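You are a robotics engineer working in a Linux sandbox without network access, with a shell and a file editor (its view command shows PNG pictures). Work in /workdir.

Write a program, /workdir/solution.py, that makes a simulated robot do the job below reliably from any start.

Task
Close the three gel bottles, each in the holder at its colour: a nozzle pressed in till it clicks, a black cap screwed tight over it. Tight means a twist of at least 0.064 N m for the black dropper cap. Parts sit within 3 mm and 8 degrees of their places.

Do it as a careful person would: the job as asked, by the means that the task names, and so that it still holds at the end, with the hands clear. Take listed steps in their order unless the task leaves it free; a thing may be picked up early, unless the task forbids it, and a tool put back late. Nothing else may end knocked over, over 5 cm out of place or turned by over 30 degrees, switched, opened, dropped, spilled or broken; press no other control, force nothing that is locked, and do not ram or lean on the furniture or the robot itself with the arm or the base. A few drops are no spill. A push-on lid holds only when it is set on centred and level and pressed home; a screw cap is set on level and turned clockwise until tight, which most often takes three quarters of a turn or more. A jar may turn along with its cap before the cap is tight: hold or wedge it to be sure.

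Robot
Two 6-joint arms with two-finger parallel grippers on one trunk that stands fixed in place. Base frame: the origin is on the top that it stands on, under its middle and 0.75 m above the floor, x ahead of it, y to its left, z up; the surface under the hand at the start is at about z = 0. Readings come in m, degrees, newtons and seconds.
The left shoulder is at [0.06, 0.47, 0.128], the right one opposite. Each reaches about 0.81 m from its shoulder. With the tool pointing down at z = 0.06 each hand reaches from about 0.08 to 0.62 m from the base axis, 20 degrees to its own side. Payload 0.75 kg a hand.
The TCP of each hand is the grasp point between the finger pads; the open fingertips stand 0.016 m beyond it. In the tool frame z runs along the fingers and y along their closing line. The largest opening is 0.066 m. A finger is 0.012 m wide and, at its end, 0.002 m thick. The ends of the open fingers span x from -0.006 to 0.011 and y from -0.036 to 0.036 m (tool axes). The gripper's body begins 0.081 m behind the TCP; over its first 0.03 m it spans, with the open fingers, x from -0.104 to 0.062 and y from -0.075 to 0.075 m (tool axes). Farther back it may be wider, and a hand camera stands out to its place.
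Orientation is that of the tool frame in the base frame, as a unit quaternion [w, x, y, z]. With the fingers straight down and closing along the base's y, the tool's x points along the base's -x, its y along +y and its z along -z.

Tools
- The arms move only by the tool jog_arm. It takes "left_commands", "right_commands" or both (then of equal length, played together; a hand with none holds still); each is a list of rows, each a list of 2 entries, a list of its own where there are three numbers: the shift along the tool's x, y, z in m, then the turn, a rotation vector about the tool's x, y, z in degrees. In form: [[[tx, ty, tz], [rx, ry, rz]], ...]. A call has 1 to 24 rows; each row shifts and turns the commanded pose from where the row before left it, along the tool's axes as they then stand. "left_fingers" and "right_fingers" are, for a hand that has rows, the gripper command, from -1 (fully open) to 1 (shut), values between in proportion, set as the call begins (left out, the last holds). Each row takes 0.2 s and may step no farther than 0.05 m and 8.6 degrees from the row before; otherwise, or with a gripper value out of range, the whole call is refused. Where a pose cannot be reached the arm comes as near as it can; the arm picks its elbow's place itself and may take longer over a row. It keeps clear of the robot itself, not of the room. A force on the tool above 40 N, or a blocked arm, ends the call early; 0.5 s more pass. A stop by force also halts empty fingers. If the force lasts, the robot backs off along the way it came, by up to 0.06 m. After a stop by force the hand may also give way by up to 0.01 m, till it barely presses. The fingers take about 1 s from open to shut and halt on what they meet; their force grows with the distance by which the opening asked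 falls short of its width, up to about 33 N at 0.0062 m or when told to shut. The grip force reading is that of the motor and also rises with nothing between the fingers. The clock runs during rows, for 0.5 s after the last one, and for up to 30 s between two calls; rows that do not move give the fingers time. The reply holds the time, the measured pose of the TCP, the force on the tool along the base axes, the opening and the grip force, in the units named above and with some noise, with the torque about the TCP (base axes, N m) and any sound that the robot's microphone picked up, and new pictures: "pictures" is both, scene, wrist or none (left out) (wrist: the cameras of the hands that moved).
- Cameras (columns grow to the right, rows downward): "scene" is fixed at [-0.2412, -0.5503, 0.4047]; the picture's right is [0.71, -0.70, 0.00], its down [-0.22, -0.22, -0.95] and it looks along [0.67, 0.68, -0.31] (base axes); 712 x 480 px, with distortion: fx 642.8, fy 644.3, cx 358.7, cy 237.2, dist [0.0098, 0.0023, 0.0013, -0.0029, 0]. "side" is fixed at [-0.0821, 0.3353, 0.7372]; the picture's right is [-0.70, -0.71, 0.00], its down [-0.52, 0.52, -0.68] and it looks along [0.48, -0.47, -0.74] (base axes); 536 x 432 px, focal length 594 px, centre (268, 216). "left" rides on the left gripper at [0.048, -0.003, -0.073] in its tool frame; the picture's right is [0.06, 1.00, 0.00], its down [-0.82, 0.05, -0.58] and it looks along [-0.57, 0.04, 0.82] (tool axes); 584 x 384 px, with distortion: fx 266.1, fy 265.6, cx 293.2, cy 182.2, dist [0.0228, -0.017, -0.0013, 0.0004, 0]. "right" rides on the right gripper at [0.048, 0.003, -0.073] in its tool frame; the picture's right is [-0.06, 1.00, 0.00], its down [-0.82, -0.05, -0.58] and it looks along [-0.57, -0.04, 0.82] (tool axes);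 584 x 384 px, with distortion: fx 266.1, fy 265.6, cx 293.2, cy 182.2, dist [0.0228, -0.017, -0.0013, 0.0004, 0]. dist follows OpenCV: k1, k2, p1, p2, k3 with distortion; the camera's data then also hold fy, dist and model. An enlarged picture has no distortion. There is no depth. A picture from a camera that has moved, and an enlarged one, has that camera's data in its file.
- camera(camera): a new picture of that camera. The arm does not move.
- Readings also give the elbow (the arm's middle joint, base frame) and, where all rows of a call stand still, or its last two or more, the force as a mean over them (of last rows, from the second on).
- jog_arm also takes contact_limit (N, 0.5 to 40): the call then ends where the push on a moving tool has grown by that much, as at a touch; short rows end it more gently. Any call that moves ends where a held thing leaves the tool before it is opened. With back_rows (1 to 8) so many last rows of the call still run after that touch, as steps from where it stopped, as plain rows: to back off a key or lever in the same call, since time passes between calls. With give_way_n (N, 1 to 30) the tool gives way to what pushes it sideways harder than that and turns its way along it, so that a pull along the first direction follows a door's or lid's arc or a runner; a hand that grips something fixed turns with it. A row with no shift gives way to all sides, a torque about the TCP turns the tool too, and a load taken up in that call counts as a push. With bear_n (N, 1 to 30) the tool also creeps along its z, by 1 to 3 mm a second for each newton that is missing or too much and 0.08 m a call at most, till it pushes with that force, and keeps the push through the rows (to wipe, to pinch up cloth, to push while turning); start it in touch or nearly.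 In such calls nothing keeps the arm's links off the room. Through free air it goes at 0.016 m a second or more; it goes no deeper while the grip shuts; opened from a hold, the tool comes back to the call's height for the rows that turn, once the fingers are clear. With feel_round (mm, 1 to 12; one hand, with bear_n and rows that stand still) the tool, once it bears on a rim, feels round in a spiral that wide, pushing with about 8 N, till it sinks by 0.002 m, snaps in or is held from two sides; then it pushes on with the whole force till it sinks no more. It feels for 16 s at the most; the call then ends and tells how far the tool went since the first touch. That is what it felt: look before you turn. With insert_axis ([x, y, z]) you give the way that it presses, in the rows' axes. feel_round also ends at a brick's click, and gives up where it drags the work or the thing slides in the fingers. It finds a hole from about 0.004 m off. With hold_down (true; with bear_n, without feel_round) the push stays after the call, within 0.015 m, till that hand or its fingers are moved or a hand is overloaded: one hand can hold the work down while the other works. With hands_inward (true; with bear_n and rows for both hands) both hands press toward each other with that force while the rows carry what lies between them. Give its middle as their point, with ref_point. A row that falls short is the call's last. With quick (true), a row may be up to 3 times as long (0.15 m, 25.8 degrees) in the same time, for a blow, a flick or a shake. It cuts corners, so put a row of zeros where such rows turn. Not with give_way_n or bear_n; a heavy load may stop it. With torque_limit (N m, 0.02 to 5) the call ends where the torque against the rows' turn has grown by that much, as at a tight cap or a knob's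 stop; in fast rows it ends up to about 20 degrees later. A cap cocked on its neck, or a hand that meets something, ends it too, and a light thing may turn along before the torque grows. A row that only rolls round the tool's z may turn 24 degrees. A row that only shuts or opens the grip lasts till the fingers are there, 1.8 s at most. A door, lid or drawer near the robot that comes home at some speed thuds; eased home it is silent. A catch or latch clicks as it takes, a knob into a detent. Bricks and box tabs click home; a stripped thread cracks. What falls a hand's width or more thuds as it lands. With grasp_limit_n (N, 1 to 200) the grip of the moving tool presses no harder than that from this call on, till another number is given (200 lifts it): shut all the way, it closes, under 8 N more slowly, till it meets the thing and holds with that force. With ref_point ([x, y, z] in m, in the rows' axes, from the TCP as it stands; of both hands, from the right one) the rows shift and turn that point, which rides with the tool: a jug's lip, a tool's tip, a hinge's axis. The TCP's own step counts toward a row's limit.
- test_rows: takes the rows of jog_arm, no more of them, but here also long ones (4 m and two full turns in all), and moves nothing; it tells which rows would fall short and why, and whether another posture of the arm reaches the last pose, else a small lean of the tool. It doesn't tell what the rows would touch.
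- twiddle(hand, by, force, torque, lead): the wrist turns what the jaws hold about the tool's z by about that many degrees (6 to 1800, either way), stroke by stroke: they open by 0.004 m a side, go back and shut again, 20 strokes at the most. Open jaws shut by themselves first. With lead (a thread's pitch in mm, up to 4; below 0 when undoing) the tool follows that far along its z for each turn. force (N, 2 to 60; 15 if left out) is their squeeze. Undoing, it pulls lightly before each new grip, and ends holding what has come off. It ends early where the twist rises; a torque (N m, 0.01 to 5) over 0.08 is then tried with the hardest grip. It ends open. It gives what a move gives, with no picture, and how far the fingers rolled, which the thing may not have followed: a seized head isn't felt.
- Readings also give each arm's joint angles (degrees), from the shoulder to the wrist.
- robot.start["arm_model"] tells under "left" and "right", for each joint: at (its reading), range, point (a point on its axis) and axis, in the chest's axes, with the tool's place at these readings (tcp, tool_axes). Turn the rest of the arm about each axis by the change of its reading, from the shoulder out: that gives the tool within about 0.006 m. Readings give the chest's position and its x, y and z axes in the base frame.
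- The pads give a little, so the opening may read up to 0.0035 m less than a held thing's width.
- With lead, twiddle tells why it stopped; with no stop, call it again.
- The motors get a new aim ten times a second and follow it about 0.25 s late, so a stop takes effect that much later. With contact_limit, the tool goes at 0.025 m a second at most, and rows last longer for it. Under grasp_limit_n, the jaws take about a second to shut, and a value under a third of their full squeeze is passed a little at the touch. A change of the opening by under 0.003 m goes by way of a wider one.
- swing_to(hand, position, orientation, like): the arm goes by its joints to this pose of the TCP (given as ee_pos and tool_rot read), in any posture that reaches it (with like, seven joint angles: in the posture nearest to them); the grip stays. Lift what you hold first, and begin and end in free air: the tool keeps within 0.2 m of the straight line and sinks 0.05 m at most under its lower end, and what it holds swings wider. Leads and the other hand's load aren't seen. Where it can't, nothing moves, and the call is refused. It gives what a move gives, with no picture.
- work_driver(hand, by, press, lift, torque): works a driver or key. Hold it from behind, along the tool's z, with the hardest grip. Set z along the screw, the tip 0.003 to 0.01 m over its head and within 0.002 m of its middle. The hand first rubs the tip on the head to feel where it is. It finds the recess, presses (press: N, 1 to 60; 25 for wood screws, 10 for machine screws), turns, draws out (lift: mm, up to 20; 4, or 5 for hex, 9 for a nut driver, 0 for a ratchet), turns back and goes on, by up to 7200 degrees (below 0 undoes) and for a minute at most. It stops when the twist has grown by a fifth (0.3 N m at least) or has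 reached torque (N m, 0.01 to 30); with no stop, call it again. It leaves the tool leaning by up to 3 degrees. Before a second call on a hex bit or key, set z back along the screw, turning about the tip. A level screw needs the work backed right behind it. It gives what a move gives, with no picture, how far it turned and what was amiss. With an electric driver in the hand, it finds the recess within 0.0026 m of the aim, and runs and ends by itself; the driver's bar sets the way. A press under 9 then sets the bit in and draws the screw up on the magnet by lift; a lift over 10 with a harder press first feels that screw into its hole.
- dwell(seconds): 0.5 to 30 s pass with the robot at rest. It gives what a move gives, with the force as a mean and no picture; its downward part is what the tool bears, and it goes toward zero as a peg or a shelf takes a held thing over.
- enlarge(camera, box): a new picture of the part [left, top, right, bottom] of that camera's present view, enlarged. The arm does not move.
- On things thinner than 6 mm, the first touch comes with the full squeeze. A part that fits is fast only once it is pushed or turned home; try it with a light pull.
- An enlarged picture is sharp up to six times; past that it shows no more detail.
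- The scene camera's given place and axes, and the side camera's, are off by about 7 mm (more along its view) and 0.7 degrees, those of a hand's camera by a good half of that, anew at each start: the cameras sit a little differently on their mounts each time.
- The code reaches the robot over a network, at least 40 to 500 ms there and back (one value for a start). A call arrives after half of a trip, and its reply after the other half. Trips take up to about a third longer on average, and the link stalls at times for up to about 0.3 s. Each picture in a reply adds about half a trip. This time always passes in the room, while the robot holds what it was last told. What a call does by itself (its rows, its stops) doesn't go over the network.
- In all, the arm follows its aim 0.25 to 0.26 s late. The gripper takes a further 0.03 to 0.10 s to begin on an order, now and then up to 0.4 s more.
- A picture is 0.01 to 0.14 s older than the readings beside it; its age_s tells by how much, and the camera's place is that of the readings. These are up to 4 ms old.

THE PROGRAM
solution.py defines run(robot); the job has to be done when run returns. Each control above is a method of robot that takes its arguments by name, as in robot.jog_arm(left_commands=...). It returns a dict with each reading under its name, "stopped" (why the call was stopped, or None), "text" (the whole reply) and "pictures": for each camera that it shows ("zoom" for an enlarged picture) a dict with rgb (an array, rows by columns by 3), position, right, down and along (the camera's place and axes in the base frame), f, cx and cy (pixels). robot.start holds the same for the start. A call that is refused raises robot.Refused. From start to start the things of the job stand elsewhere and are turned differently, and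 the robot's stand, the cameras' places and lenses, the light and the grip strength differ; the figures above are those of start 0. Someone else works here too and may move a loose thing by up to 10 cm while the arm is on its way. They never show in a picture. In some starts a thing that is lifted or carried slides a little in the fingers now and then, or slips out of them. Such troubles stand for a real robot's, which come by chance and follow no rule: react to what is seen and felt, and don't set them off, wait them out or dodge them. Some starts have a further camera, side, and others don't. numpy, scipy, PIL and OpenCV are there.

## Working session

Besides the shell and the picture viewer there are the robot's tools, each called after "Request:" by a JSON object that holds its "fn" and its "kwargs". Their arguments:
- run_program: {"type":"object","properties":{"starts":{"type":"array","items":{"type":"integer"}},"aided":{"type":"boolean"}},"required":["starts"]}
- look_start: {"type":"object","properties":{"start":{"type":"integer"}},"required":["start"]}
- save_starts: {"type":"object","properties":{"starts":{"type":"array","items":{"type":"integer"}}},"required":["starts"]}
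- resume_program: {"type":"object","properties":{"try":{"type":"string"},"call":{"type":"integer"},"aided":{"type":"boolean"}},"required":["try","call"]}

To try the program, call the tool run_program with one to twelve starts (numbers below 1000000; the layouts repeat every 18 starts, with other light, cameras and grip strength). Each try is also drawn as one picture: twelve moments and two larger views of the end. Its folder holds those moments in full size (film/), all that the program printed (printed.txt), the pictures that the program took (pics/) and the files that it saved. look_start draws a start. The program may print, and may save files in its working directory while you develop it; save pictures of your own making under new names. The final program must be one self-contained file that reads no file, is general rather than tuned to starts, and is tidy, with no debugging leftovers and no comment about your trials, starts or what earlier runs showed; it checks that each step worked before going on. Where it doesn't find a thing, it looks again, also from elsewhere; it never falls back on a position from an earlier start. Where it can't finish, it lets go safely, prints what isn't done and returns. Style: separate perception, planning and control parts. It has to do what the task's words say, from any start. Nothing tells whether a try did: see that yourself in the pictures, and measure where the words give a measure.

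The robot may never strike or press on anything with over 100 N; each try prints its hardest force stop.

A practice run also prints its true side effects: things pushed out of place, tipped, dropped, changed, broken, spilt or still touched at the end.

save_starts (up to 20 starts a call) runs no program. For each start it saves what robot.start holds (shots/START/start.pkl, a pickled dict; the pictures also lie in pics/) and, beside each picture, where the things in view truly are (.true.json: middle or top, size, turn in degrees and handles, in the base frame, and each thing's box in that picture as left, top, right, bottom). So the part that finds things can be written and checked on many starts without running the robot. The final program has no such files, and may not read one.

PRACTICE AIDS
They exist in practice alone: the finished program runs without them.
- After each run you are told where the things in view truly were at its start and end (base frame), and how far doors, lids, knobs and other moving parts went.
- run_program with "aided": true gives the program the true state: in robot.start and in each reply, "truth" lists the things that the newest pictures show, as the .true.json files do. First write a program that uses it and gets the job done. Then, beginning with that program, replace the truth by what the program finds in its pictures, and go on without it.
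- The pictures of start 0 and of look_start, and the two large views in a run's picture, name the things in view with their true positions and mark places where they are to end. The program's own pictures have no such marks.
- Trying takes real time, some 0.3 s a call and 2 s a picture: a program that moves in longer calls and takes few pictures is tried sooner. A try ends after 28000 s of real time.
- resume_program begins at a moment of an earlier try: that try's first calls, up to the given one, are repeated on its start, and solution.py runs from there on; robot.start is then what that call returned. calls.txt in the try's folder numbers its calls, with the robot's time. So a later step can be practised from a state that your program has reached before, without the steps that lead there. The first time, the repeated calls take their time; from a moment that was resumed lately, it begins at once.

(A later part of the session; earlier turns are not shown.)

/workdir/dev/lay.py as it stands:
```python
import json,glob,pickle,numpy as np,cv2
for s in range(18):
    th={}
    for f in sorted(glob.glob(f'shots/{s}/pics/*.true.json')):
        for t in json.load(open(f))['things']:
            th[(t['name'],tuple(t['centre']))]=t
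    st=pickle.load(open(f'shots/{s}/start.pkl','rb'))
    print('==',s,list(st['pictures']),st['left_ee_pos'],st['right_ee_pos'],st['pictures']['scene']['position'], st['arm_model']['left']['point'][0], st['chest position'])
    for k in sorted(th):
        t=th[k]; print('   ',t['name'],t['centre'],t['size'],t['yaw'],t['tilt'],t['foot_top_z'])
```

```bash
cd /workdir; sed -i "s/t\['size'\],t\['yaw'\],t\['tilt'\],t\['foot_top_z'\]/{k:v for k,v in t.items() if k not in ('name','centre','box','size')}/" dev/lay.py; python3 dev/lay.py | sed -n '92,400p' | sed "s/'foot_top_z'/z/; s/[{}']//g"
```

```text
== 7 [scene, right, left, side] [0.3251, 0.3196, 0.3234] [0.3926, -0.6164, 0.2186] [-0.1981  1.1393  0.6907] [0.06, 0.47, -0.048] [0.0001, 0.0, 0.128]
    black dropper cap [0.276, -0.019, 0.031] yaw: -179.0, tilt: 0, z: [0.009, 0.052]
    black dropper cap [0.331, -0.08, 0.031] yaw: -96.0, tilt: 0, z: [0.009, 0.052]
    black dropper cap [0.436, -0.048, 0.031] yaw: -47.0, tilt: 0, z: [0.009, 0.052]
    blue gel bottle [0.482, 0.424, 0.017] yaw: -167.0, tilt: 90, z: [0.0, 0.034]
    blue painting t-shirt [0.322, -0.577, 0.044] corners: [[0.232, -0.506, 0.003], [0.258, -0.725, 0.007], [0.407, -0.678, 0.002], [0.385, -0.502, 0.061]], top_z: 0.144
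    bottle holder [0.267, 0.128, 0.022] yaw: -93.0, tilt: 0, z: [0.009, 0.035]
    dropper nozzle [0.438, 0.066, 0.025] yaw: 118.0, tilt: 0, z: [0.009, 0.041]
    dropper nozzle [0.444, 0.14, 0.025] yaw: -101.0, tilt: 0, z: [0.009, 0.041]
    dropper nozzle [0.468, 0.098, 0.007] yaw: -80.0, tilt: 102, z: [-0.006, 0.021]
    green gel bottle [0.438, 0.243, 0.047] yaw: -172.0, tilt: 0, z: [0.009, 0.085]
    grey project board [0.316, 0.126, 0.011] yaw: -93.0, tilt: 0, z: [0.0, 0.021]
    leaflet [0.581, 0.112, 0.133] yaw: -89.0, tilt: 0, z: [0.0, 0.265]
    red gel bottle [0.248, 0.318, 0.047] yaw: 81.0, tilt: 0, z: [0.009, 0.085]
== 8 [scene, right, left, side] [0.3499, 0.2283, 0.2498] [0.3341, -0.1136, 0.2268] [-0.1682 -0.581   0.3944] [0.06, 0.47, -0.048] [-0.0, -0.0, 0.1281]
    black dropper cap [0.161, -0.03, 0.031] yaw: -43.0, tilt: 0, z: [0.009, 0.052]
    black dropper cap [0.287, -0.165, 0.031] yaw: 142.0, tilt: 0, z: [0.009, 0.052]
    black dropper cap [0.384, -0.102, 0.031] yaw: -9.0, tilt: 0, z: [0.009, 0.052]
    blue gel bottle [0.299, 0.263, 0.047] yaw: -95.0, tilt: 0, z: [0.009, 0.085]
    bottle holder [0.255, 0.045, 0.022] yaw: 172.0, tilt: 0, z: [0.009, 0.035]
    dropper nozzle [0.336, -0.026, 0.025] yaw: -128.0, tilt: 0, z: [0.009, 0.041]
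    dropper nozzle [0.437, 0.108, 0.016] yaw: 33.0, tilt: 0, z: [0.0, 0.032]
    dropper nozzle [0.444, 0.023, 0.007] yaw: -97.0, tilt: 102, z: [-0.006, 0.021]
    green gel bottle [0.474, 0.173, 0.033] yaw: 170.0, tilt: 58, z: [-0.001, 0.067]
    grey project board [0.289, 0.053, 0.011] yaw: -96.0, tilt: 0, z: [0.0, 0.021]
    leaflet [0.584, 0.037, 0.133] yaw: -91.0, tilt: 0, z: [0.0, 0.265]
    red gel bottle [0.198, 0.198, 0.047] yaw: -179.0, tilt: 0, z: [0.009, 0.085]
== 9 [scene, right, left, side] [0.3215, 0.1441, 0.2269] [0.3297, -0.1242, 0.2263] [-0.2838 -0.5527  0.5256] [0.06, 0.47, -0.048] [-0.0001, 0.0001, 0.128]
    black dropper cap [0.075, -0.051, 0.022] yaw: -14.0, tilt: 0, z: [0.0, 0.043]
    black dropper cap [0.265, -0.143, 0.031] yaw: -89.0, tilt: 0, z: [0.009, 0.052]
    black dropper cap [0.298, -0.097, 0.031] yaw: -122.0, tilt: 0, z: [0.009, 0.052]
    blue gel bottle [0.267, 0.267, 0.047] yaw: -89.0, tilt: 0, z: [0.009, 0.085]
    bottle holder [0.226, 0.009, 0.022] yaw: 27.0, tilt: 0, z: [0.009, 0.035]
    dropper nozzle [0.366, 0.055, 0.025] yaw: 152.0, tilt: 0, z: [0.009, 0.041]
    dropper nozzle [0.368, -0.008, 0.025] yaw: 65.0, tilt: 0, z: [0.009, 0.041]
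    dropper nozzle [0.377, 0.134, 0.025] yaw: 35.0, tilt: 0, z: [0.009, 0.041]
    green gel bottle [0.324, 0.241, 0.047] yaw: 171.0, tilt: 0, z: [0.009, 0.085]
    grey project board [0.261, 0.062, 0.011] yaw: -89.0, tilt: 0, z: [0.0, 0.021]
    leaflet [0.517, 0.117, 0.133] yaw: -92.0, tilt: 0, z: [0.0, 0.265]
    red gel bottle [0.07, 0.147, 0.022] yaw: -85.0, tilt: 90, z: [-0.002, 0.046]
== 10 [scene, right, left, side] [0.3155, 0.1577, 0.2673] [0.3232, -0.1404, 0.2275] [-0.3531 -0.5567  0.4929] [0.06, 0.47, -0.048] [0.0002, 0.0002, 0.128]
    black dropper cap [0.15, -0.115, 0.031] yaw: -46.0, tilt: 0, z: [0.009, 0.052]
    black dropper cap [0.251, -0.229, 0.012] yaw: 1.0, tilt: 90, z: [0.0, 0.025]
    black dropper cap [0.37, -0.108, 0.031] yaw: -2.0, tilt: 0, z: [0.009, 0.052]
    blue gel bottle [0.271, 0.241, 0.047] yaw: 89.0, tilt: 0, z: [0.009, 0.085]
    bottle holder [0.18, -0.009, 0.022] yaw: 6.0, tilt: 0, z: [0.009, 0.035]
    dropper nozzle [0.302, 0.023, 0.025] yaw: -140.0, tilt: 0, z: [0.009, 0.041]
    dropper nozzle [0.322, -0.024, 0.025] yaw: 30.0, tilt: 0, z: [0.009, 0.041]
    dropper nozzle [0.355, 0.126, 0.025] yaw: -72.0, tilt: 0, z: [0.009, 0.041]
    green gel bottle [0.343, 0.185, 0.047] yaw: -39.0, tilt: 0, z: [0.009, 0.085]
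    grey project board [0.251, 0.053, 0.011] yaw: -89.0, tilt: 0, z: [0.0, 0.021]
    leaflet [0.5, 0.125, 0.133] yaw: -91.0, tilt: 0, z: [0.0, 0.265]
    red gel bottle [0.209, 0.183, 0.047] yaw: -9.0, tilt: 0, z: [0.009, 0.085]
== 11 [scene, right, left, side] [0.3222, 0.1432, 0.2271] [0.3243, -0.1384, 0.2688] [-0.3534 -0.5038  0.4081] [0.06, 0.47, -0.048] [0.0001, 0.0, 0.128]
    black dropper cap [0.113, -0.091, 0.022] yaw: 55.0, tilt: 0, z: [0.0, 0.043]
    black dropper cap [0.279, -0.18, 0.031] yaw: 87.0, tilt: 0, z: [0.009, 0.052]
    black dropper cap [0.347, -0.137, 0.031] yaw: -11.0, tilt: 0, z: [0.009, 0.052]
    blue gel bottle [0.295, 0.203, 0.047] yaw: 135.0, tilt: 0, z: [0.009, 0.085]
    bottle holder [0.23, 0.023, 0.022] yaw: -10.0, tilt: 0, z: [0.009, 0.035]
    dropper nozzle [0.387, -0.002, 0.028] yaw: -90.0, tilt: 0, z: [0.012, 0.044]
    dropper nozzle [0.387, 0.046, 0.028] yaw: -90.0, tilt: 0, z: [0.012, 0.044]
    dropper nozzle [0.433, -0.054, 0.025] yaw: 118.0, tilt: 0, z: [0.009, 0.041]
    green gel bottle [0.408, 0.096, 0.047] yaw: 115.0, tilt: 0, z: [0.009, 0.085]
    grey project board [0.307, -0.002, 0.011] yaw: -90.0, tilt: 0, z: [0.0, 0.021]
    leaflet [0.584, 0.027, 0.133] yaw: -90.0, tilt: 0, z: [0.0, 0.265]
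    red gel bottle [0.186, 0.161, 0.047] yaw: -173.0, tilt: 0, z: [0.009, 0.085]
== 12 [scene, right, left, side] [0.3227, 0.141, 0.2578] [0.3259, -0.1348, 0.2265] [-0.3025  0.657   0.407 ] [0.06, 0.47, -0.048] [-0.0002, 0.0, 0.1279]
    black dropper cap [0.214, -0.165, 0.031] yaw: -78.0, tilt: 0, z: [0.009, 0.052]
    black dropper cap [0.324, -0.21, 0.031] yaw: 4.0, tilt: 0, z: [0.009, 0.052]
    black dropper cap [0.375, -0.124, 0.031] yaw: -47.0, tilt: 0, z: [0.009, 0.052]
    blue gel bottle [0.31, 0.314, 0.022] yaw: -178.0, tilt: 90, z: [-0.002, 0.046]
    bottle holder [0.256, 0.049, 0.022] yaw: 85.0, tilt: 0, z: [0.009, 0.035]
    dropper nozzle [0.339, 0.072, 0.025] yaw: -167.0, tilt: 0, z: [0.009, 0.041]
    dropper nozzle [0.348, -0.078, 0.025] yaw: 72.0, tilt: 0, z: [0.009, 0.041]
    dropper nozzle [0.406, 0.025, 0.025] yaw: 153.0, tilt: 0, z: [0.009, 0.041]
    green gel bottle [0.404, 0.155, 0.047] yaw: -43.0, tilt: 0, z: [0.009, 0.085]
    grey project board [0.293, 0.02, 0.011] yaw: -88.0, tilt: 0, z: [0.0, 0.021]
    leaflet [0.549, 0.014, 0.133] yaw: -90.0, tilt: 0, z: [0.0, 0.265]
    red gel bottle [0.189, 0.22, 0.047] yaw: 15.0, tilt: 0, z: [0.009, 0.085]
== 13 [scene, right, left, side] [0.3376, 0.0996, 0.2256] [0.3211, -0.1452, 0.256] [-0.3907  0.6246  0.3825] [0.06, 0.47, -0.048] [0.0, 0.0001, 0.1279]
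    black dropper cap [0.175, -0.161, 0.031] yaw: -136.0, tilt: 0, z: [0.009, 0.052]
    black dropper cap [0.205, -0.205, 0.031] yaw: -90.0, tilt: 0, z: [0.009, 0.052]
    black dropper cap [0.359, -0.153, 0.019] yaw: 132.0, tilt: 72, z: [-0.004, 0.041]
    blue gel bottle [0.217, 0.238, 0.047] yaw: -16.0, tilt: 0, z: [0.009, 0.085]
    bottle holder [0.156, 0.0, 0.022] yaw: -90.0, tilt: 0, z: [0.009, 0.035]
    dropper nozzle [0.238, -0.042, 0.025] yaw: 36.0, tilt: 0, z: [0.009, 0.041]
    dropper nozzle [0.318, -0.011, 0.025] yaw: 100.0, tilt: 0, z: [0.009, 0.041]
    dropper nozzle [0.32, 0.041, 0.025] yaw: 31.0, tilt: 0, z: [0.009, 0.041]
    green gel bottle [0.327, 0.099, 0.047] yaw: -150.0, tilt: 0, z: [0.009, 0.085]
    grey project board [0.205, 0.0, 0.011] yaw: -90.0, tilt: 0, z: [0.0, 0.021]
    leaflet [0.47, 0.0, 0.133] yaw: -90.0, tilt: 0, z: [0.0, 0.265]
    red gel bottle [0.091, 0.181, 0.047] yaw: -50.0, tilt: 0, z: [0.009, 0.085]
== 14 [scene, right, left, side] [0.3499, 0.0413, 0.2257] [0.3385, -0.2441, 0.2279] [-0.3657 -0.5311  0.4351] [0.06, 0.47, -0.048] [-0.0, 0.0, 0.128]
    black dropper cap [0.251, -0.203, 0.031] yaw: 37.0, tilt: 0, z: [0.009, 0.052]
    black dropper cap [0.293, -0.266, 0.031] yaw: -92.0, tilt: 0, z: [0.009, 0.052]
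    black dropper cap [0.354, -0.246, 0.031] yaw: -68.0, tilt: 0, z: [0.009, 0.052]
    blue gel bottle [0.248, 0.173, 0.047] yaw: 80.0, tilt: 0, z: [0.009, 0.085]
    bottle holder [0.19, -0.079, 0.022] yaw: -151.0, tilt: 0, z: [0.009, 0.035]
    dropper nozzle [0.331, -0.063, 0.028] yaw: -86.0, tilt: 0, z: [0.012, 0.044]
    dropper nozzle [0.36, -0.095, 0.025] yaw: 79.0, tilt: 0, z: [0.009, 0.041]
    dropper nozzle [0.376, -0.038, 0.025] yaw: 138.0, tilt: 0, z: [0.009, 0.041]
    green gel bottle [0.345, 0.044, 0.047] yaw: -109.0, tilt: 0, z: [0.009, 0.085]
    grey project board [0.251, -0.069, 0.011] yaw: -86.0, tilt: 0, z: [0.0, 0.021]
    leaflet [0.525, -0.038, 0.133] yaw: -92.0, tilt: 0, z: [0.0, 0.265]
    red gel bottle [0.21, 0.074, 0.047] yaw: 7.0, tilt: 0, z: [0.009, 0.085]
== 15 [scene, right, left, side] [0.3385, 0.0992, 0.2583] [0.3158, -0.1567, 0.2272] [-0.2625 -0.6056  0.4717] [0.06, 0.47, -0.048] [0.0001, -0.0, 0.1281]
    black dropper cap [0.151, -0.144, 0.031] yaw: -24.0, tilt: 0, z: [0.009, 0.052]
    black dropper cap [0.259, -0.272, 0.012] yaw: -178.0, tilt: 90, z: [-0.005, 0.03]
    black dropper cap [0.309, -0.152, 0.031] yaw: 168.0, tilt: 0, z: [0.009, 0.052]
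    blue gel bottle [0.226, 0.236, 0.047] yaw: 81.0, tilt: 0, z: [0.009, 0.085]
    bottle holder [0.179, 0.019, 0.022] yaw: -90.0, tilt: 0, z: [0.009, 0.035]
    dropper nozzle [0.285, 0.084, 0.025] yaw: 8.0, tilt: 0, z: [0.009, 0.041]
    dropper nozzle [0.326, -0.088, 0.025] yaw: 90.0, tilt: 0, z: [0.009, 0.041]
    dropper nozzle [0.368, 0.02, 0.025] yaw: -57.0, tilt: 0, z: [0.009, 0.041]
    green gel bottle [0.36, 0.11, 0.047] yaw: -108.0, tilt: 0, z: [0.009, 0.085]
    grey project board [0.249, 0.005, 0.011] yaw: -85.0, tilt: 0, z: [0.0, 0.021]
    leaflet [0.525, -0.001, 0.133] yaw: -89.0, tilt: 0, z: [0.0, 0.265]
    red gel bottle [0.163, 0.167, 0.047] yaw: 36.0, tilt: 0, z: [0.009, 0.085]
== 16 [scene, right, left, side] [0.2795, 0.0735, 0.2732] [0.2934, -0.196, 0.278] [0.078  0.7165 0.3497] [0.06, 0.47, -0.048] [-0.0001, 0.0001, 0.128]
    black dropper cap [0.251, -0.182, 0.031] yaw: 119.0, tilt: 0, z: [0.009, 0.052]
    black dropper cap [0.268, -0.31, 0.022] yaw: -15.0, tilt: 0, z: [0.0, 0.043]
    black dropper cap [0.457, -0.137, 0.013] yaw: -95.0, tilt: 89, z: [-0.005, 0.031]
    blue gel bottle [0.309, 0.224, 0.047] yaw: 12.0, tilt: 0, z: [0.009, 0.085]
    bottle holder [0.202, -0.006, 0.022] yaw: -126.0, tilt: 0, z: [0.009, 0.035]
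    dropper nozzle [0.331, 0.101, 0.025] yaw: -137.0, tilt: 0, z: [0.009, 0.041]
    dropper nozzle [0.363, -0.089, 0.025] yaw: -99.0, tilt: 0, z: [0.009, 0.041]
    dropper nozzle [0.444, 0.009, 0.016] yaw: -18.0, tilt: 0, z: [0.0, 0.032]
    green gel bottle [0.404, 0.123, 0.047] yaw: 14.0, tilt: 0, z: [0.009, 0.085]
    grey project board [0.305, 0.0, 0.011] yaw: -90.0, tilt: 0, z: [0.0, 0.021]
    leaflet [0.572, -0.01, 0.133] yaw: -89.0, tilt: 0, z: [0.0, 0.265]
    red gel bottle [0.257, 0.147, 0.047] yaw: -20.0, tilt: 0, z: [0.009, 0.085]
== 17 [scene, right, left, side] [0.3243, 0.1398, 0.2734] [0.3313, -0.1202, 0.2252] [-0.2534  0.614   0.4773] [0.06, 0.47, -0.048] [0.0, -0.0001, 0.128]
    black dropper cap [0.107, -0.094, 0.022] yaw: -45.0, tilt: 0, z: [0.0, 0.043]
    black dropper cap [0.304, -0.193, 0.031] yaw: -91.0, tilt: 0, z: [0.009, 0.052]
    black dropper cap [0.336, -0.121, 0.031] yaw: -158.0, tilt: 0, z: [0.009, 0.052]
    blue gel bottle [0.323, 0.217, 0.047] yaw: -91.0, tilt: 0, z: [0.009, 0.085]
    bottle holder [0.26, 0.013, 0.022] yaw: -91.0, tilt: 0, z: [0.009, 0.035]
    dropper nozzle [0.334, -0.042, 0.025] yaw: -175.0, tilt: 0, z: [0.009, 0.041]
    dropper nozzle [0.435, 0.105, 0.025] yaw: 91.0, tilt: 0, z: [0.009, 0.041]
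    dropper nozzle [0.437, 0.04, 0.025] yaw: -166.0, tilt: 0, z: [0.009, 0.041]
    green gel bottle [0.415, 0.175, 0.047] yaw: 147.0, tilt: 0, z: [0.009, 0.085]
    grey project board [0.309, 0.012, 0.011] yaw: -91.0, tilt: 0, z: [0.0, 0.021]
    leaflet [0.565, -0.046, 0.133] yaw: -91.0, tilt: 0, z: [0.0, 0.265]
    red gel bottle [0.197, 0.143, 0.047] yaw: -90.0, tilt: 0, z: [0.009, 0.085]
```

View /workdir/dev/scene0.png

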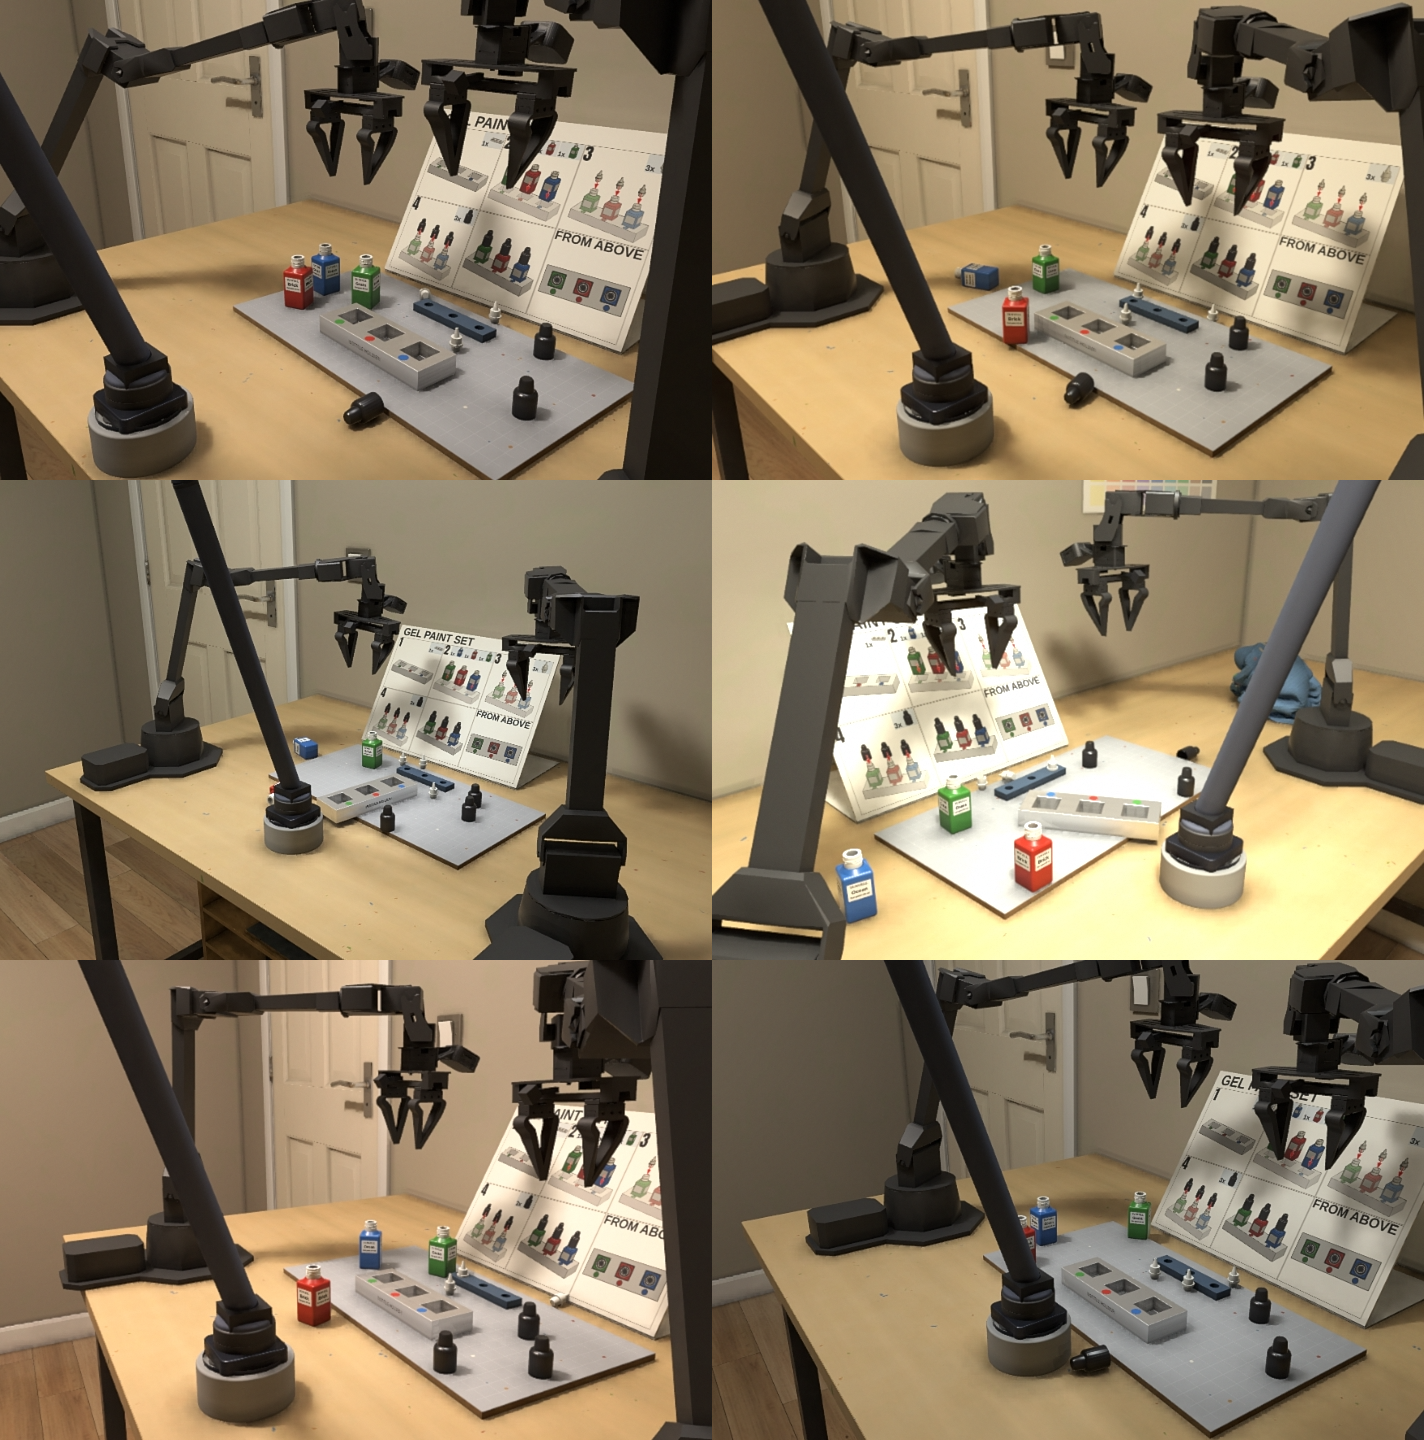

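View /workdir/dev/scene1.png

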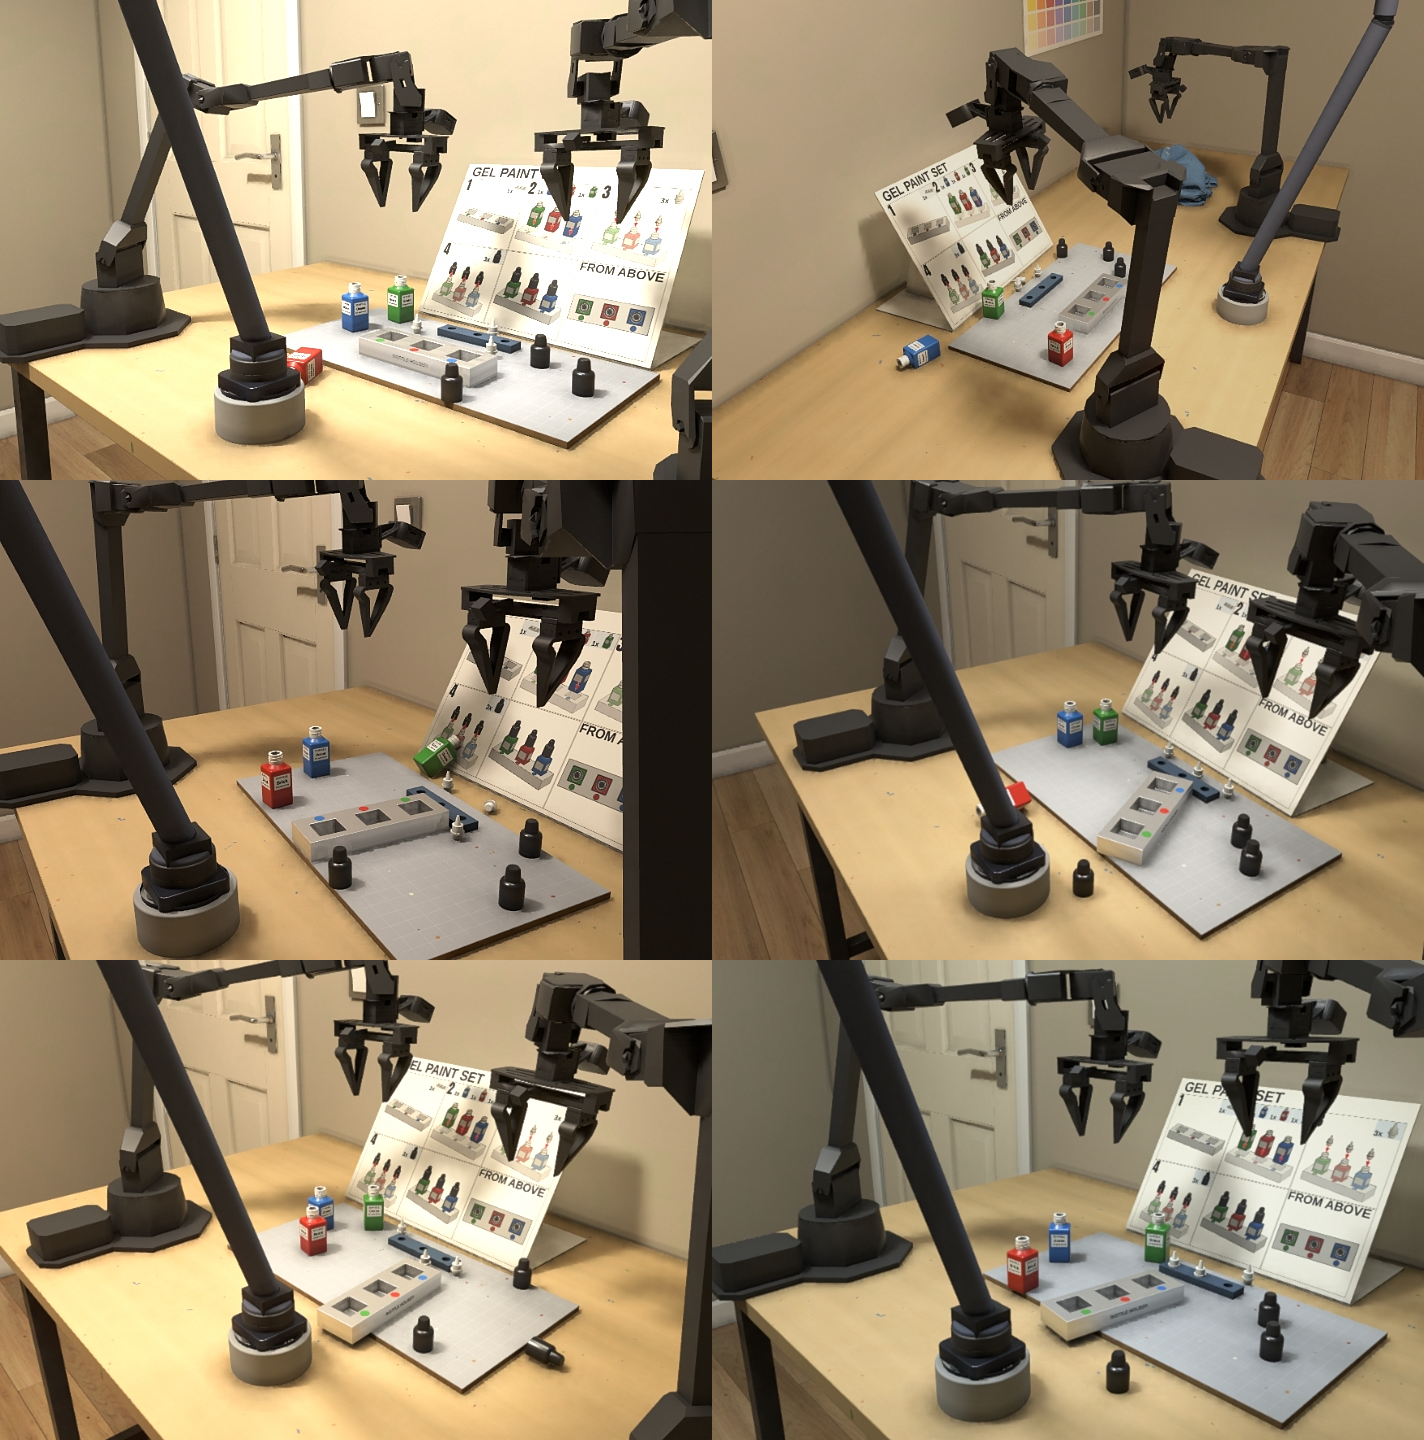

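View /workdir/dev/scene2.png

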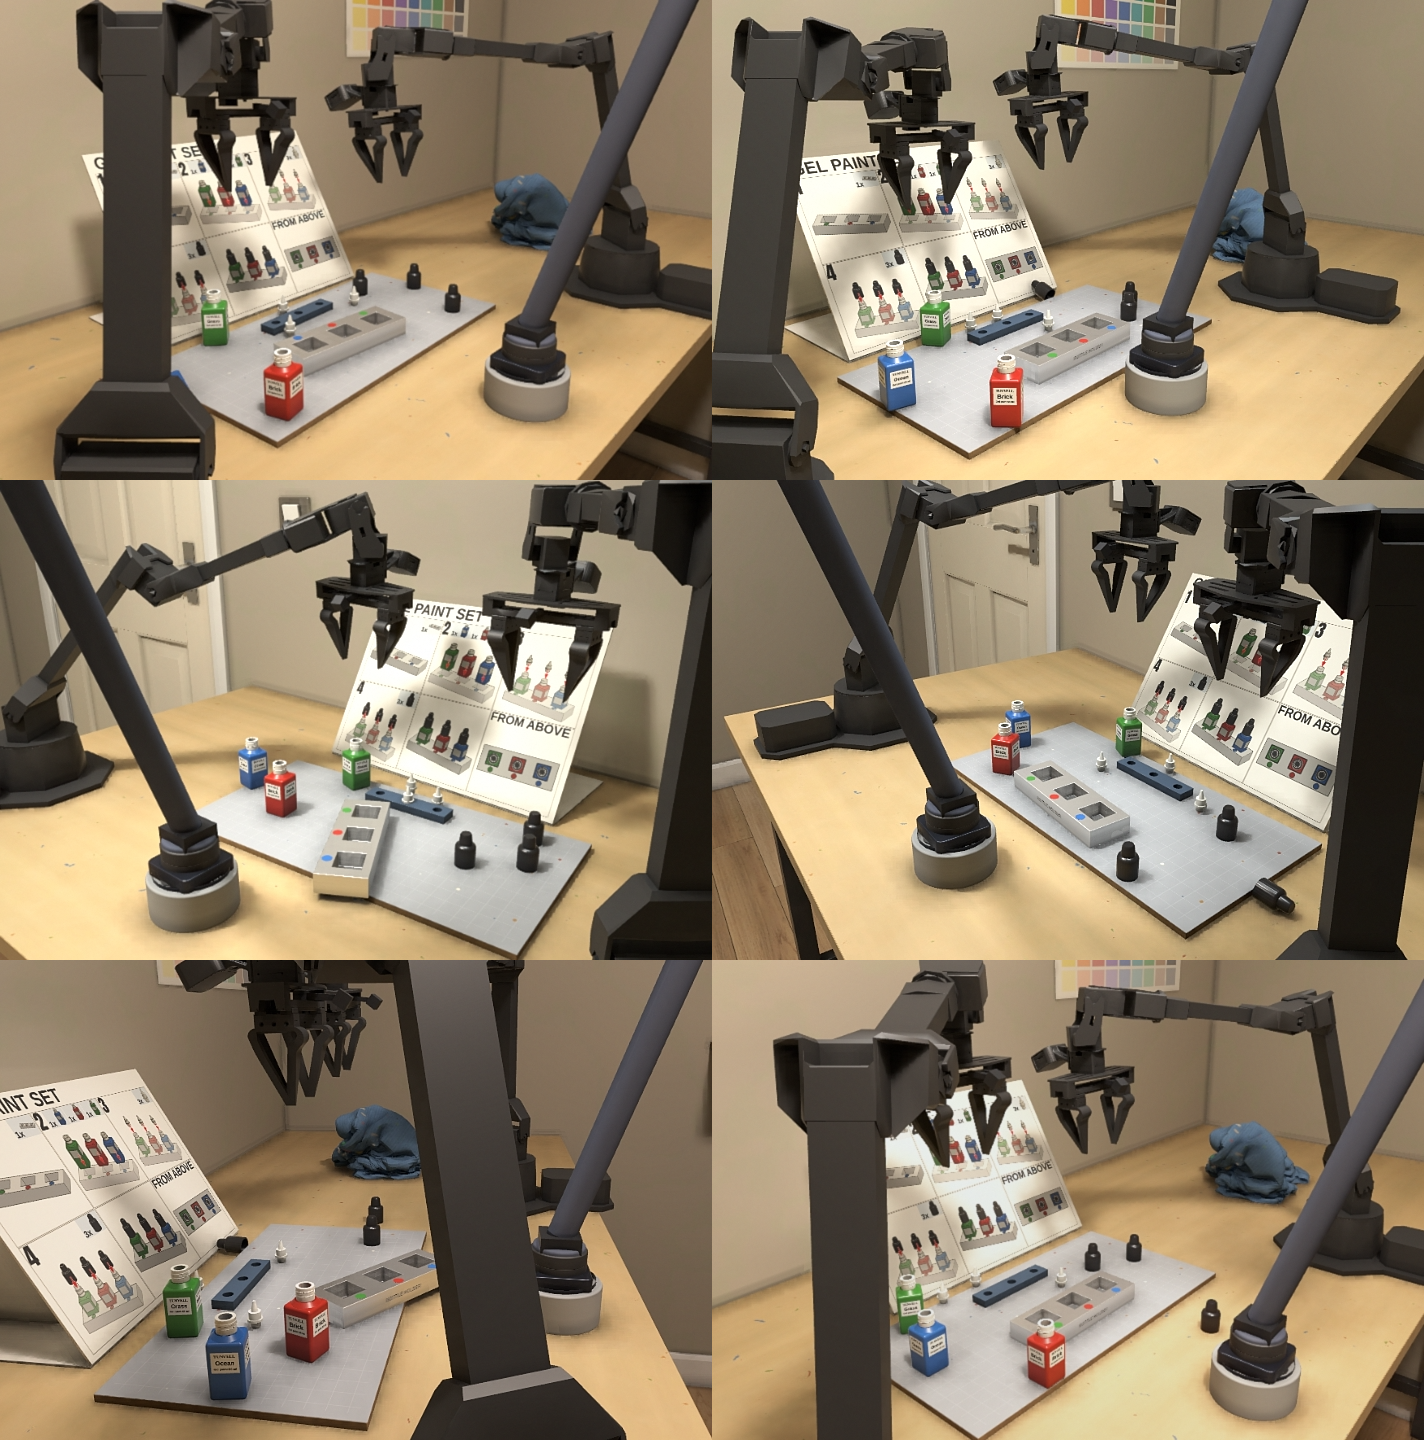

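```bash
cd /workdir; cat > solution.py <<'E'
import numpy as np, time, os
def run(robot):
    print(os.getcwd(), os.listdir('.'), [m for m in dir(robot) if not m.startswith('_')])
    t=time.time()
    for box in ([384,109,668,355],[280,235,400,315],[410,280,530,360],[330,370,420,430],[490,365,570,425],[310,295,470,400]):
        r=robot.enlarge(camera='scene',box=box)
        print(r['text'], {k:(v.shape if k=='rgb' else v) for k,v in r['pictures']['zoom'].items()}, time.time()-t)
    for box in ([270,60,366,140],[100,55,150,95],[235,140,290,180]):
        r=robot.enlarge(camera='left',box=box)
        print(r['text'], {k:(v.shape if k=='rgb' else v) for k,v in r['pictures']['zoom'].items()}, time.time()-t)
    r=robot.enlarge(camera='right',box=[320,5,530,100])
    print(r.keys())
    r=robot.jog_arm(left_commands=[[[0,0,0.01],[0,0,0]]]*3)
    print(r['text'], r.keys(), time.time()-t)
    r=robot.test_rows(left_commands=[[[0,0,0.01],[0,0,0]],[[0,0,0],[0,80,0]]])
    print(r)
    r=robot.dwell(seconds=1)
    print(r['text'], r.keys(), time.time()-t)
E
```

```text
(no output)
```

Request:
{"fn": "run_program", "kwargs": {"starts": [0], "aided": true}}

```text
start 0: the program ran to its end; ended at 6 s after 13 calls; force stops 0; side effects: none; picture: runs/002_start0/film.png
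truly, at the start (base frame, m): bottle holder middle [0.302, -0.047, 0.022], turned -96.0 degrees; green gel bottle middle [0.389, 0.071, 0.047], turned 20.0 degrees; red gel bottle middle [0.318, 0.141, 0.047], turned -158.0 degrees; blue gel bottle middle [0.381, 0.151, 0.047], turned -96.0 degrees; dropper nozzle middle [0.471, 0.026, 0.016], turned 146.0 degrees; dropper nozzle middle [0.474, -0.1, 0.025], turned 145.0 degrees; dropper nozzle middle [0.37, -0.111, 0.025], turned -101.0 degrees; black dropper cap middle [0.186, -0.125, 0.012], turned 88.0 degrees; black dropper cap middle [0.309, -0.248, 0.031], turned 177.0 degrees; black dropper cap middle [0.439, -0.197, 0.031], turned -1.0 degrees; grey project board middle [0.351, -0.052, 0.011], turned -96.0 degrees; leaflet middle [0.62, -0.05, 0.133], turned -90.0 degrees
truly, at the end (base frame, m): bottle holder middle [0.302, -0.047, 0.022], turned -96.0 degrees; green gel bottle middle [0.389, 0.071, 0.047], turned 20.0 degrees; red gel bottle middle [0.318, 0.141, 0.047], turned -158.0 degrees; blue gel bottle middle [0.381, 0.151, 0.047], turned -96.0 degrees; dropper nozzle middle [0.471, 0.026, 0.016], turned 146.0 degrees; dropper nozzle middle [0.474, -0.1, 0.025], turned 145.0 degrees; dropper nozzle middle [0.37, -0.111, 0.025], turned -101.0 degrees; black dropper cap middle [0.186, -0.125, 0.012], turned 88.0 degrees; black dropper cap middle [0.309, -0.248, 0.031], turned 177.0 degrees; black dropper cap middle [0.439, -0.197, 0.031], turned -1.0 degrees; grey project board middle [0.351, -0.052, 0.011], turned -96.0 degrees; leaflet middle [0.62, -0.05, 0.133], turned -90.0 degrees
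'size': [0.034, 0.034, 0.076], 'yaw': -96.0, 'tilt': 0, 'foot_top_z': [0.009, 0.085]}, {'name': 'dropper nozzle', 'centre': [0.471, 0.026, 0.016], 'size': [0.018, 0.018, 0.032], 'yaw': 146.0, 'tilt': 102, 'foot_top_z': [0.001, 0.032]}, {'name': 'dropper nozzle', 'centre': [0.474, -0.1, 0.025], 'size': [0.018, 0.018, 0.032], 'yaw': 145.0, 'tilt': 0, 'foot_top_z': [0.009, 0.041]}, {'name': 'dropper nozzle', 'centre': [0.37, -0.111, 0.025], 'size': [0.018, 0.018, 0.032], 'yaw': -101.0, 'tilt': 0, 'foot_top_z': [0.009, 0.041]}, {'name': 'black dropper cap', 'centre': [0.186, -0.125, 0.012], 'size': [0.026, 0.025, 0.043], 'yaw': 88.0, 'tilt': 90, 'foot_top_z': [-0.005, 0.03]}, {'name': 'black dropper cap', 'centre': [0.309, -0.248, 0.031], 'size': [0.026, 0.025, 0.043], 'yaw': 177.0, 'tilt': 0, 'foot_top_z': [0.009, 0.052]}, {'name': 'black dropper cap', 'centre': [0.439, -0.197, 0.031], 'size': [0.026, 0.025, 0.043], 'yaw': -1.0, 'tilt': 0, 'foot_top_z': [0.009, 0.052]}, {'name': 'grey project board', 'centre': [0.351, -0.052, 0.011], 'size': [0.5, 0.26, 0.021], 'yaw': -96.0, 'tilt': 0, 'foot_top_z': [0.0, 0.021]}, {'name': 'leaflet', 'centre': [0.62, -0.05, 0.133], 'size': [0.42, 0.193, 0.265], 'yaw': -90.0, 'tilt': 0, 'foot_top_z': [0.0, 0.265]}], 'pictures': {}}
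clock: 5.6
left_ee_pos: [0.3479, 0.0592, 0.1859]
left_tool_rot: [-0.008, 0.003, 1.0, 0.014]
left_force: [9.4, -14.0, 3.7]
left_mean force: [9.78, -13.8, 4.32]
left_wrist_torque: [0.25, 0.07, -0.03]
left_opening: 0.066
left_grasp_force: 0.1
left_joint angles: [55.0, 32.2, 0.0, 51.0, -0.1, 98.6, 54.6]
left_elbow: [0.1799, 0.2982, 0.3499]
right_ee_pos: [0.2958, -0.1926, 0.2748]
right_tool_rot: [-0.004, -0.002, 1.0, -0.005]
right_force: [-0.3, -1.3, -0.9]
right_mean force: [-0.43, -0.64, -0.61]
right_wrist_torque: [0.02, -0.02, -0.04]
right_opening: 0.0661
right_grasp_force: 0.2
right_joint angles: [49.6, 2.2, 0.0, 78.4, 0.0, 100.2, 49.4]
right_elbow: [0.1071, -0.4152, 0.4289]
chest position: [-0.0, -0.0, 0.1281]
chest axes: [[1.0, 0.0, 0.0], [0.0, 1.0, 0.0], [0.0, 0.0, 1.0]] dict_keys(['stopped', 'text', 'clock', 'left_ee_pos', 'left_tool_rot', 'left_force', 'left_mean force', 'left_wrist_torque', 'left_opening', 'left_grasp_force', 'left_joint angles', 'left_elbow', 'right_ee_pos', 'right_tool_rot', 'right_force', 'right_mean force', 'right_wrist_torque', 'right_opening', 'right_grasp_force', 'right_joint angles', 'right_elbow', 'chest position', 'chest axes', 'truth', 'pictures']) 16.043437957763672
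```

```bash
cd /workdir; ls -R runs/002_start0 | head -70; cut -c1-420 runs/002_start0/printed.txt | head -70; cat runs/002_start0/calls.txt
```

```text
runs/002_start0:
calls.txt
film
film.png
pics
printed.txt
solution.py

runs/002_start0/film:
00_0s.png
01_0s.png
02_0s.png
03_6s.png
04_6s.png
05_6s.png
06_6s.png
07_6s.png
08_6s.png
09_6s.png
10_6s.png
11_6s.png

runs/002_start0/pics:
000_left.json
000_left.png
000_right.json
000_right.png
000_scene.json
000_scene.png
000_side.json
000_side.png
001_zoom.json
001_zoom.png
002_zoom.json
002_zoom.png
003_zoom.json
003_zoom.png
004_zoom.json
004_zoom.png
005_zoom.json
005_zoom.png
006_zoom.json
006_zoom.png
007_zoom.json
007_zoom.png
008_zoom.json
008_zoom.png
009_zoom.json
009_zoom.png
010_zoom.json
010_zoom.png
/workdir/runs/002_start0 ['.link', 'solution.py', 'printed.txt', 'pics'] ['Refused', 'start']
1.96 times; it has an f, cx and cy of its own {'position': array([-0.2412, -0.5503,  0.4047]), 'right': array([ 0.7135, -0.7006,  0.    ]), 'down': array([-0.2189, -0.2229, -0.95  ]), 'along': array([ 0.6655,  0.6778, -0.3124]), 'f': 1259.1, 'cx': 27.6, 'cy': 250.9, 'age_s': 0.114, 'rgb': (481, 712, 3)} 1.7839407920837402
5.94 times; it has an f, cx and cy of its own {'position': array([-0.2412, -0.5503,  0.4047]), 'right': array([ 0.7135, -0.7006,  0.    ]), 'down': array([-0.2189, -0.2229, -0.95  ]), 'along': array([ 0.6655,  0.6778, -0.3124]), 'f': 3815.4, 'cx': 466.4, 'cy': 16.6, 'age_s': 0.086, 'rgb': (481, 712, 3)} 3.2732436656951904
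5.92 times; it has an f, cx and cy of its own {'position': array([-0.2412, -0.5503,  0.4047]), 'right': array([ 0.7135, -0.7006,  0.    ]), 'down': array([-0.2189, -0.2229, -0.95  ]), 'along': array([ 0.6655,  0.6778, -0.3124]), 'f': 3807.6, 'cx': -304.2, 'cy': -248.7, 'age_s': 0.078, 'rgb': (481, 712, 3)} 4.696185350418091
7.92 times; it has an f, cx and cy of its own {'position': array([-0.2412, -0.5503,  0.4047]), 'right': array([ 0.7135, -0.7006,  0.    ]), 'down': array([-0.2189, -0.2229, -0.95  ]), 'along': array([ 0.6655,  0.6778, -0.3124]), 'f': 5088.2, 'cx': 225.9, 'cy': -1043.2, 'age_s': 0.097, 'rgb': (481, 712, 3)} 6.090626955032349
8.05 times; it has an f, cx and cy of its own {'position': array([-0.2412, -0.5503,  0.4047]), 'right': array([ 0.7135, -0.7006,  0.    ]), 'down': array([-0.2189, -0.2229, -0.95  ]), 'along': array([ 0.6655,  0.6778, -0.3124]), 'f': 5173.4, 'cx': -1024.0, 'cy': -1025.0, 'age_s': 0.083, 'rgb': (481, 712, 3)} 7.38128924369812
4.45 times; it has an f, cx and cy of its own {'position': array([-0.2412, -0.5503,  0.4047]), 'right': array([ 0.7135, -0.7006,  0.    ]), 'down': array([-0.2189, -0.2229, -0.95  ]), 'along': array([ 0.6655,  0.6778, -0.3124]), 'f': 2858.6, 'cx': 216.3, 'cy': -248.3, 'age_s': 0.055, 'rgb': (481, 712, 3)} 8.813950538635254
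4.84 times; it has an f, cx and cy of its own {'position': array([0.3004, 0.0559, 0.298 ]), 'right': array([-0.0536,  0.9984,  0.0173]), 'down': array([0.8211, 0.0342, 0.5697]), 'along': array([ 0.5682,  0.0448, -0.8217]), 'f': 1287.1, 'cx': 172.4, 'cy': 588.6, 'age_s': 0.038, 'rgb': (385, 584, 3)} 9.900583744049072
9.68 times; it has an f, cx and cy of its own {'position': array([0.3004, 0.0558, 0.298 ]), 'right': array([-0.0536,  0.9984,  0.0173]), 'down': array([0.8211, 0.0342, 0.5698]), 'along': array([ 0.5683,  0.0448, -0.8217]), 'f': 2577.0, 'cx': 1908.8, 'cy': 1222.5, 'age_s': 0.033, 'rgb': (385, 584, 3)} 10.801173210144043
9.62 times; it has an f, cx and cy of its own {'position': array([0.3004, 0.0558, 0.298 ]), 'right': array([-0.0536,  0.9984,  0.0173]), 'down': array([0.8211, 0.0342, 0.5698]), 'along': array([ 0.5683,  0.0448, -0.8217]), 'f': 2560.2, 'cx': 587.4, 'cy': 405.9, 'age_s': 0.019, 'rgb': (385, 584, 3)} 11.798483848571777
dict_keys(['stopped', 'text', '2.79 times; it has an f, cx and cy of its own', 'truth', 'pictures'])
clock: 3.8
left_ee_pos: [0.3479, 0.0591, 0.1859]
left_tool_rot: [-0.009, 0.003, 1.0, 0.014]
left_force: [10.4, -14.2, 4.5]
left_wrist_torque: [0.2, 0.07, 0.02]
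left_opening: 0.066
left_grasp_force: 0.1
left_joint angles: [55.0, 32.3, 0.0, 50.9, -0.1, 98.7, 54.6]
left_elbow: [0.1821, 0.2969, 0.3496]
right_ee_pos: [0.2957, -0.1926, 0.2747]
right_tool_rot: [-0.004, -0.002, 1.0, -0.005]
right_force: [-0.6, -1.2, -1.5]
right_wrist_torque: [0.02, 0.04, 0.0]
right_opening: 0.0661
right_grasp_force: 0.0
right_joint angles: [49.6, 2.2, 0.0, 78.5, 0.0, 100.2, 49.4]
right_elbow: [0.1071, -0.4152, 0.4289]
left joints allow a turn about the tool's z of: [230.0, -120.0]
chest position: [-0.0, -0.0, 0.1281]
chest axes: [[1.0, 0.0, 0.0], [0.0, 1.0, 0.0], [0.0, 0.0, 1.0]] dict_keys(['stopped', 'text', 'clock', 'left_ee_pos', 'left_tool_rot', 'left_force', 'left_wrist_torque', 'left_opening', 'left_grasp_force', 'left_joint angles', 'left_elbow', 'right_ee_pos', 'right_tool_rot', 'right_force', 'right_wrist_torque', 'right_opening', 'right_grasp_force', 'right_joint angles', 'right_elbow', "left joints allow a turn about t
{'stopped': None, 'text': 'left hand would fall short: row 2 (row 2: joint 5 at its end (1 is at the shoulder); short by 0.001 m and 55.0 degrees; no clear posture reaches the last pose from here; it does with the tool turned by [-5.0, 0.0, 30.0] degrees about the base axes)', 'left hand would fall short': 'row 2 (row 2: joint 5 at its end (1 is at the shoulder); short by 0.001 m and 55.0 degrees; no clear posture re
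clock: 5.6
left_ee_pos: [0.3479, 0.0592, 0.1859]
left_tool_rot: [-0.008, 0.003, 1.0, 0.014]
left_force: [9.4, -14.0, 3.7]
left_mean force: [9.78, -13.8, 4.32]
left_wrist_torque: [0.25, 0.07, -0.03]
left_opening: 0.066
left_grasp_force: 0.1
left_joint angles: [55.0, 32.2, 0.0, 51.0, -0.1, 98.6, 54.6]
left_elbow: [0.1799, 0.2982, 0.3499]
right_ee_pos: [0.2958, -0.1926, 0.2748]
right_tool_rot: [-0.004, -0.002, 1.0, -0.005]
right_force: [-0.3, -1.3, -0.9]
right_mean force: [-0.43, -0.64, -0.61]
right_wrist_torque: [0.02, -0.02, -0.04]
right_opening: 0.0661
right_grasp_force: 0.2
right_joint angles: [49.6, 2.2, 0.0, 78.4, 0.0, 100.2, 49.4]
right_elbow: [0.1071, -0.4152, 0.4289]
chest position: [-0.0, -0.0, 0.1281]
chest axes: [[1.0, 0.0, 0.0], [0.0, 1.0, 0.0], [0.0, 0.0, 1.0]] dict_keys(['stopped', 'text', 'clock', 'left_ee_pos', 'left_tool_rot', 'left_force', 'left_mean force', 'left_wrist_torque', 'left_opening', 'left_grasp_force', 'left_joint angles', 'left_elbow', 'right_ee_pos', 'right_tool_rot', 'right_force', 'right_mean force', 'right_wrist_torque', 'right_opening', 'right_grasp_force', 'right_joint angles', 'right_el
1 0.2 s enlarge
2 0.4 s enlarge
3 0.7 s enlarge
4 0.9 s enlarge
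5 1.2 s enlarge
6 1.5 s enlarge
7 1.7 s enlarge
8 1.9 s enlarge
9 2.1 s enlarge
10 2.4 s enlarge
11 3.8 s jog_arm
12 3.9 s test_rows
13 5.6 s dwell
```

```bash
cd /workdir; cat > dev/mont.py <<'E'
import sys,cv2,numpy as np
def mont(files,out,cols=3,w=584,label=True):
    ims=[]
    for f in files:
        im=cv2.imread(f) if isinstance(f,str) else f
        h=int(w*384/584)
        s=min(w/im.shape[1],h/im.shape[0])
        r=cv2.resize(im,None,fx=s,fy=s,interpolation=cv2.INTER_AREA)
        c=np.zeros((h,w,3),np.uint8); c[:r.shape[0],:r.shape[1]]=r[:h,:w]
        if label and isinstance(f,str): cv2.putText(c,f.split('/')[-1][:-4],(3,14),0,0.45,(0,255,255),1)
        ims.append(c)
    while len(ims)%cols: ims.append(np.zeros_like(ims[0]))
    cv2.imwrite(out,np.vstack([np.hstack(ims[i:i+cols]) for i in range(0,len(ims),cols)]))
if __name__=='__main__':
    mont(sys.argv[4:],sys.argv[1],int(sys.argv[2]),int(sys.argv[3]))
E
python3 dev/mont.py dev/m.png 3 620 runs/002_start0/pics/00[1-7]_zoom.png runs/002_start0/pics/009_zoom.png runs/002_start0/pics/010_zoom.png
```

```text
(no output)
```

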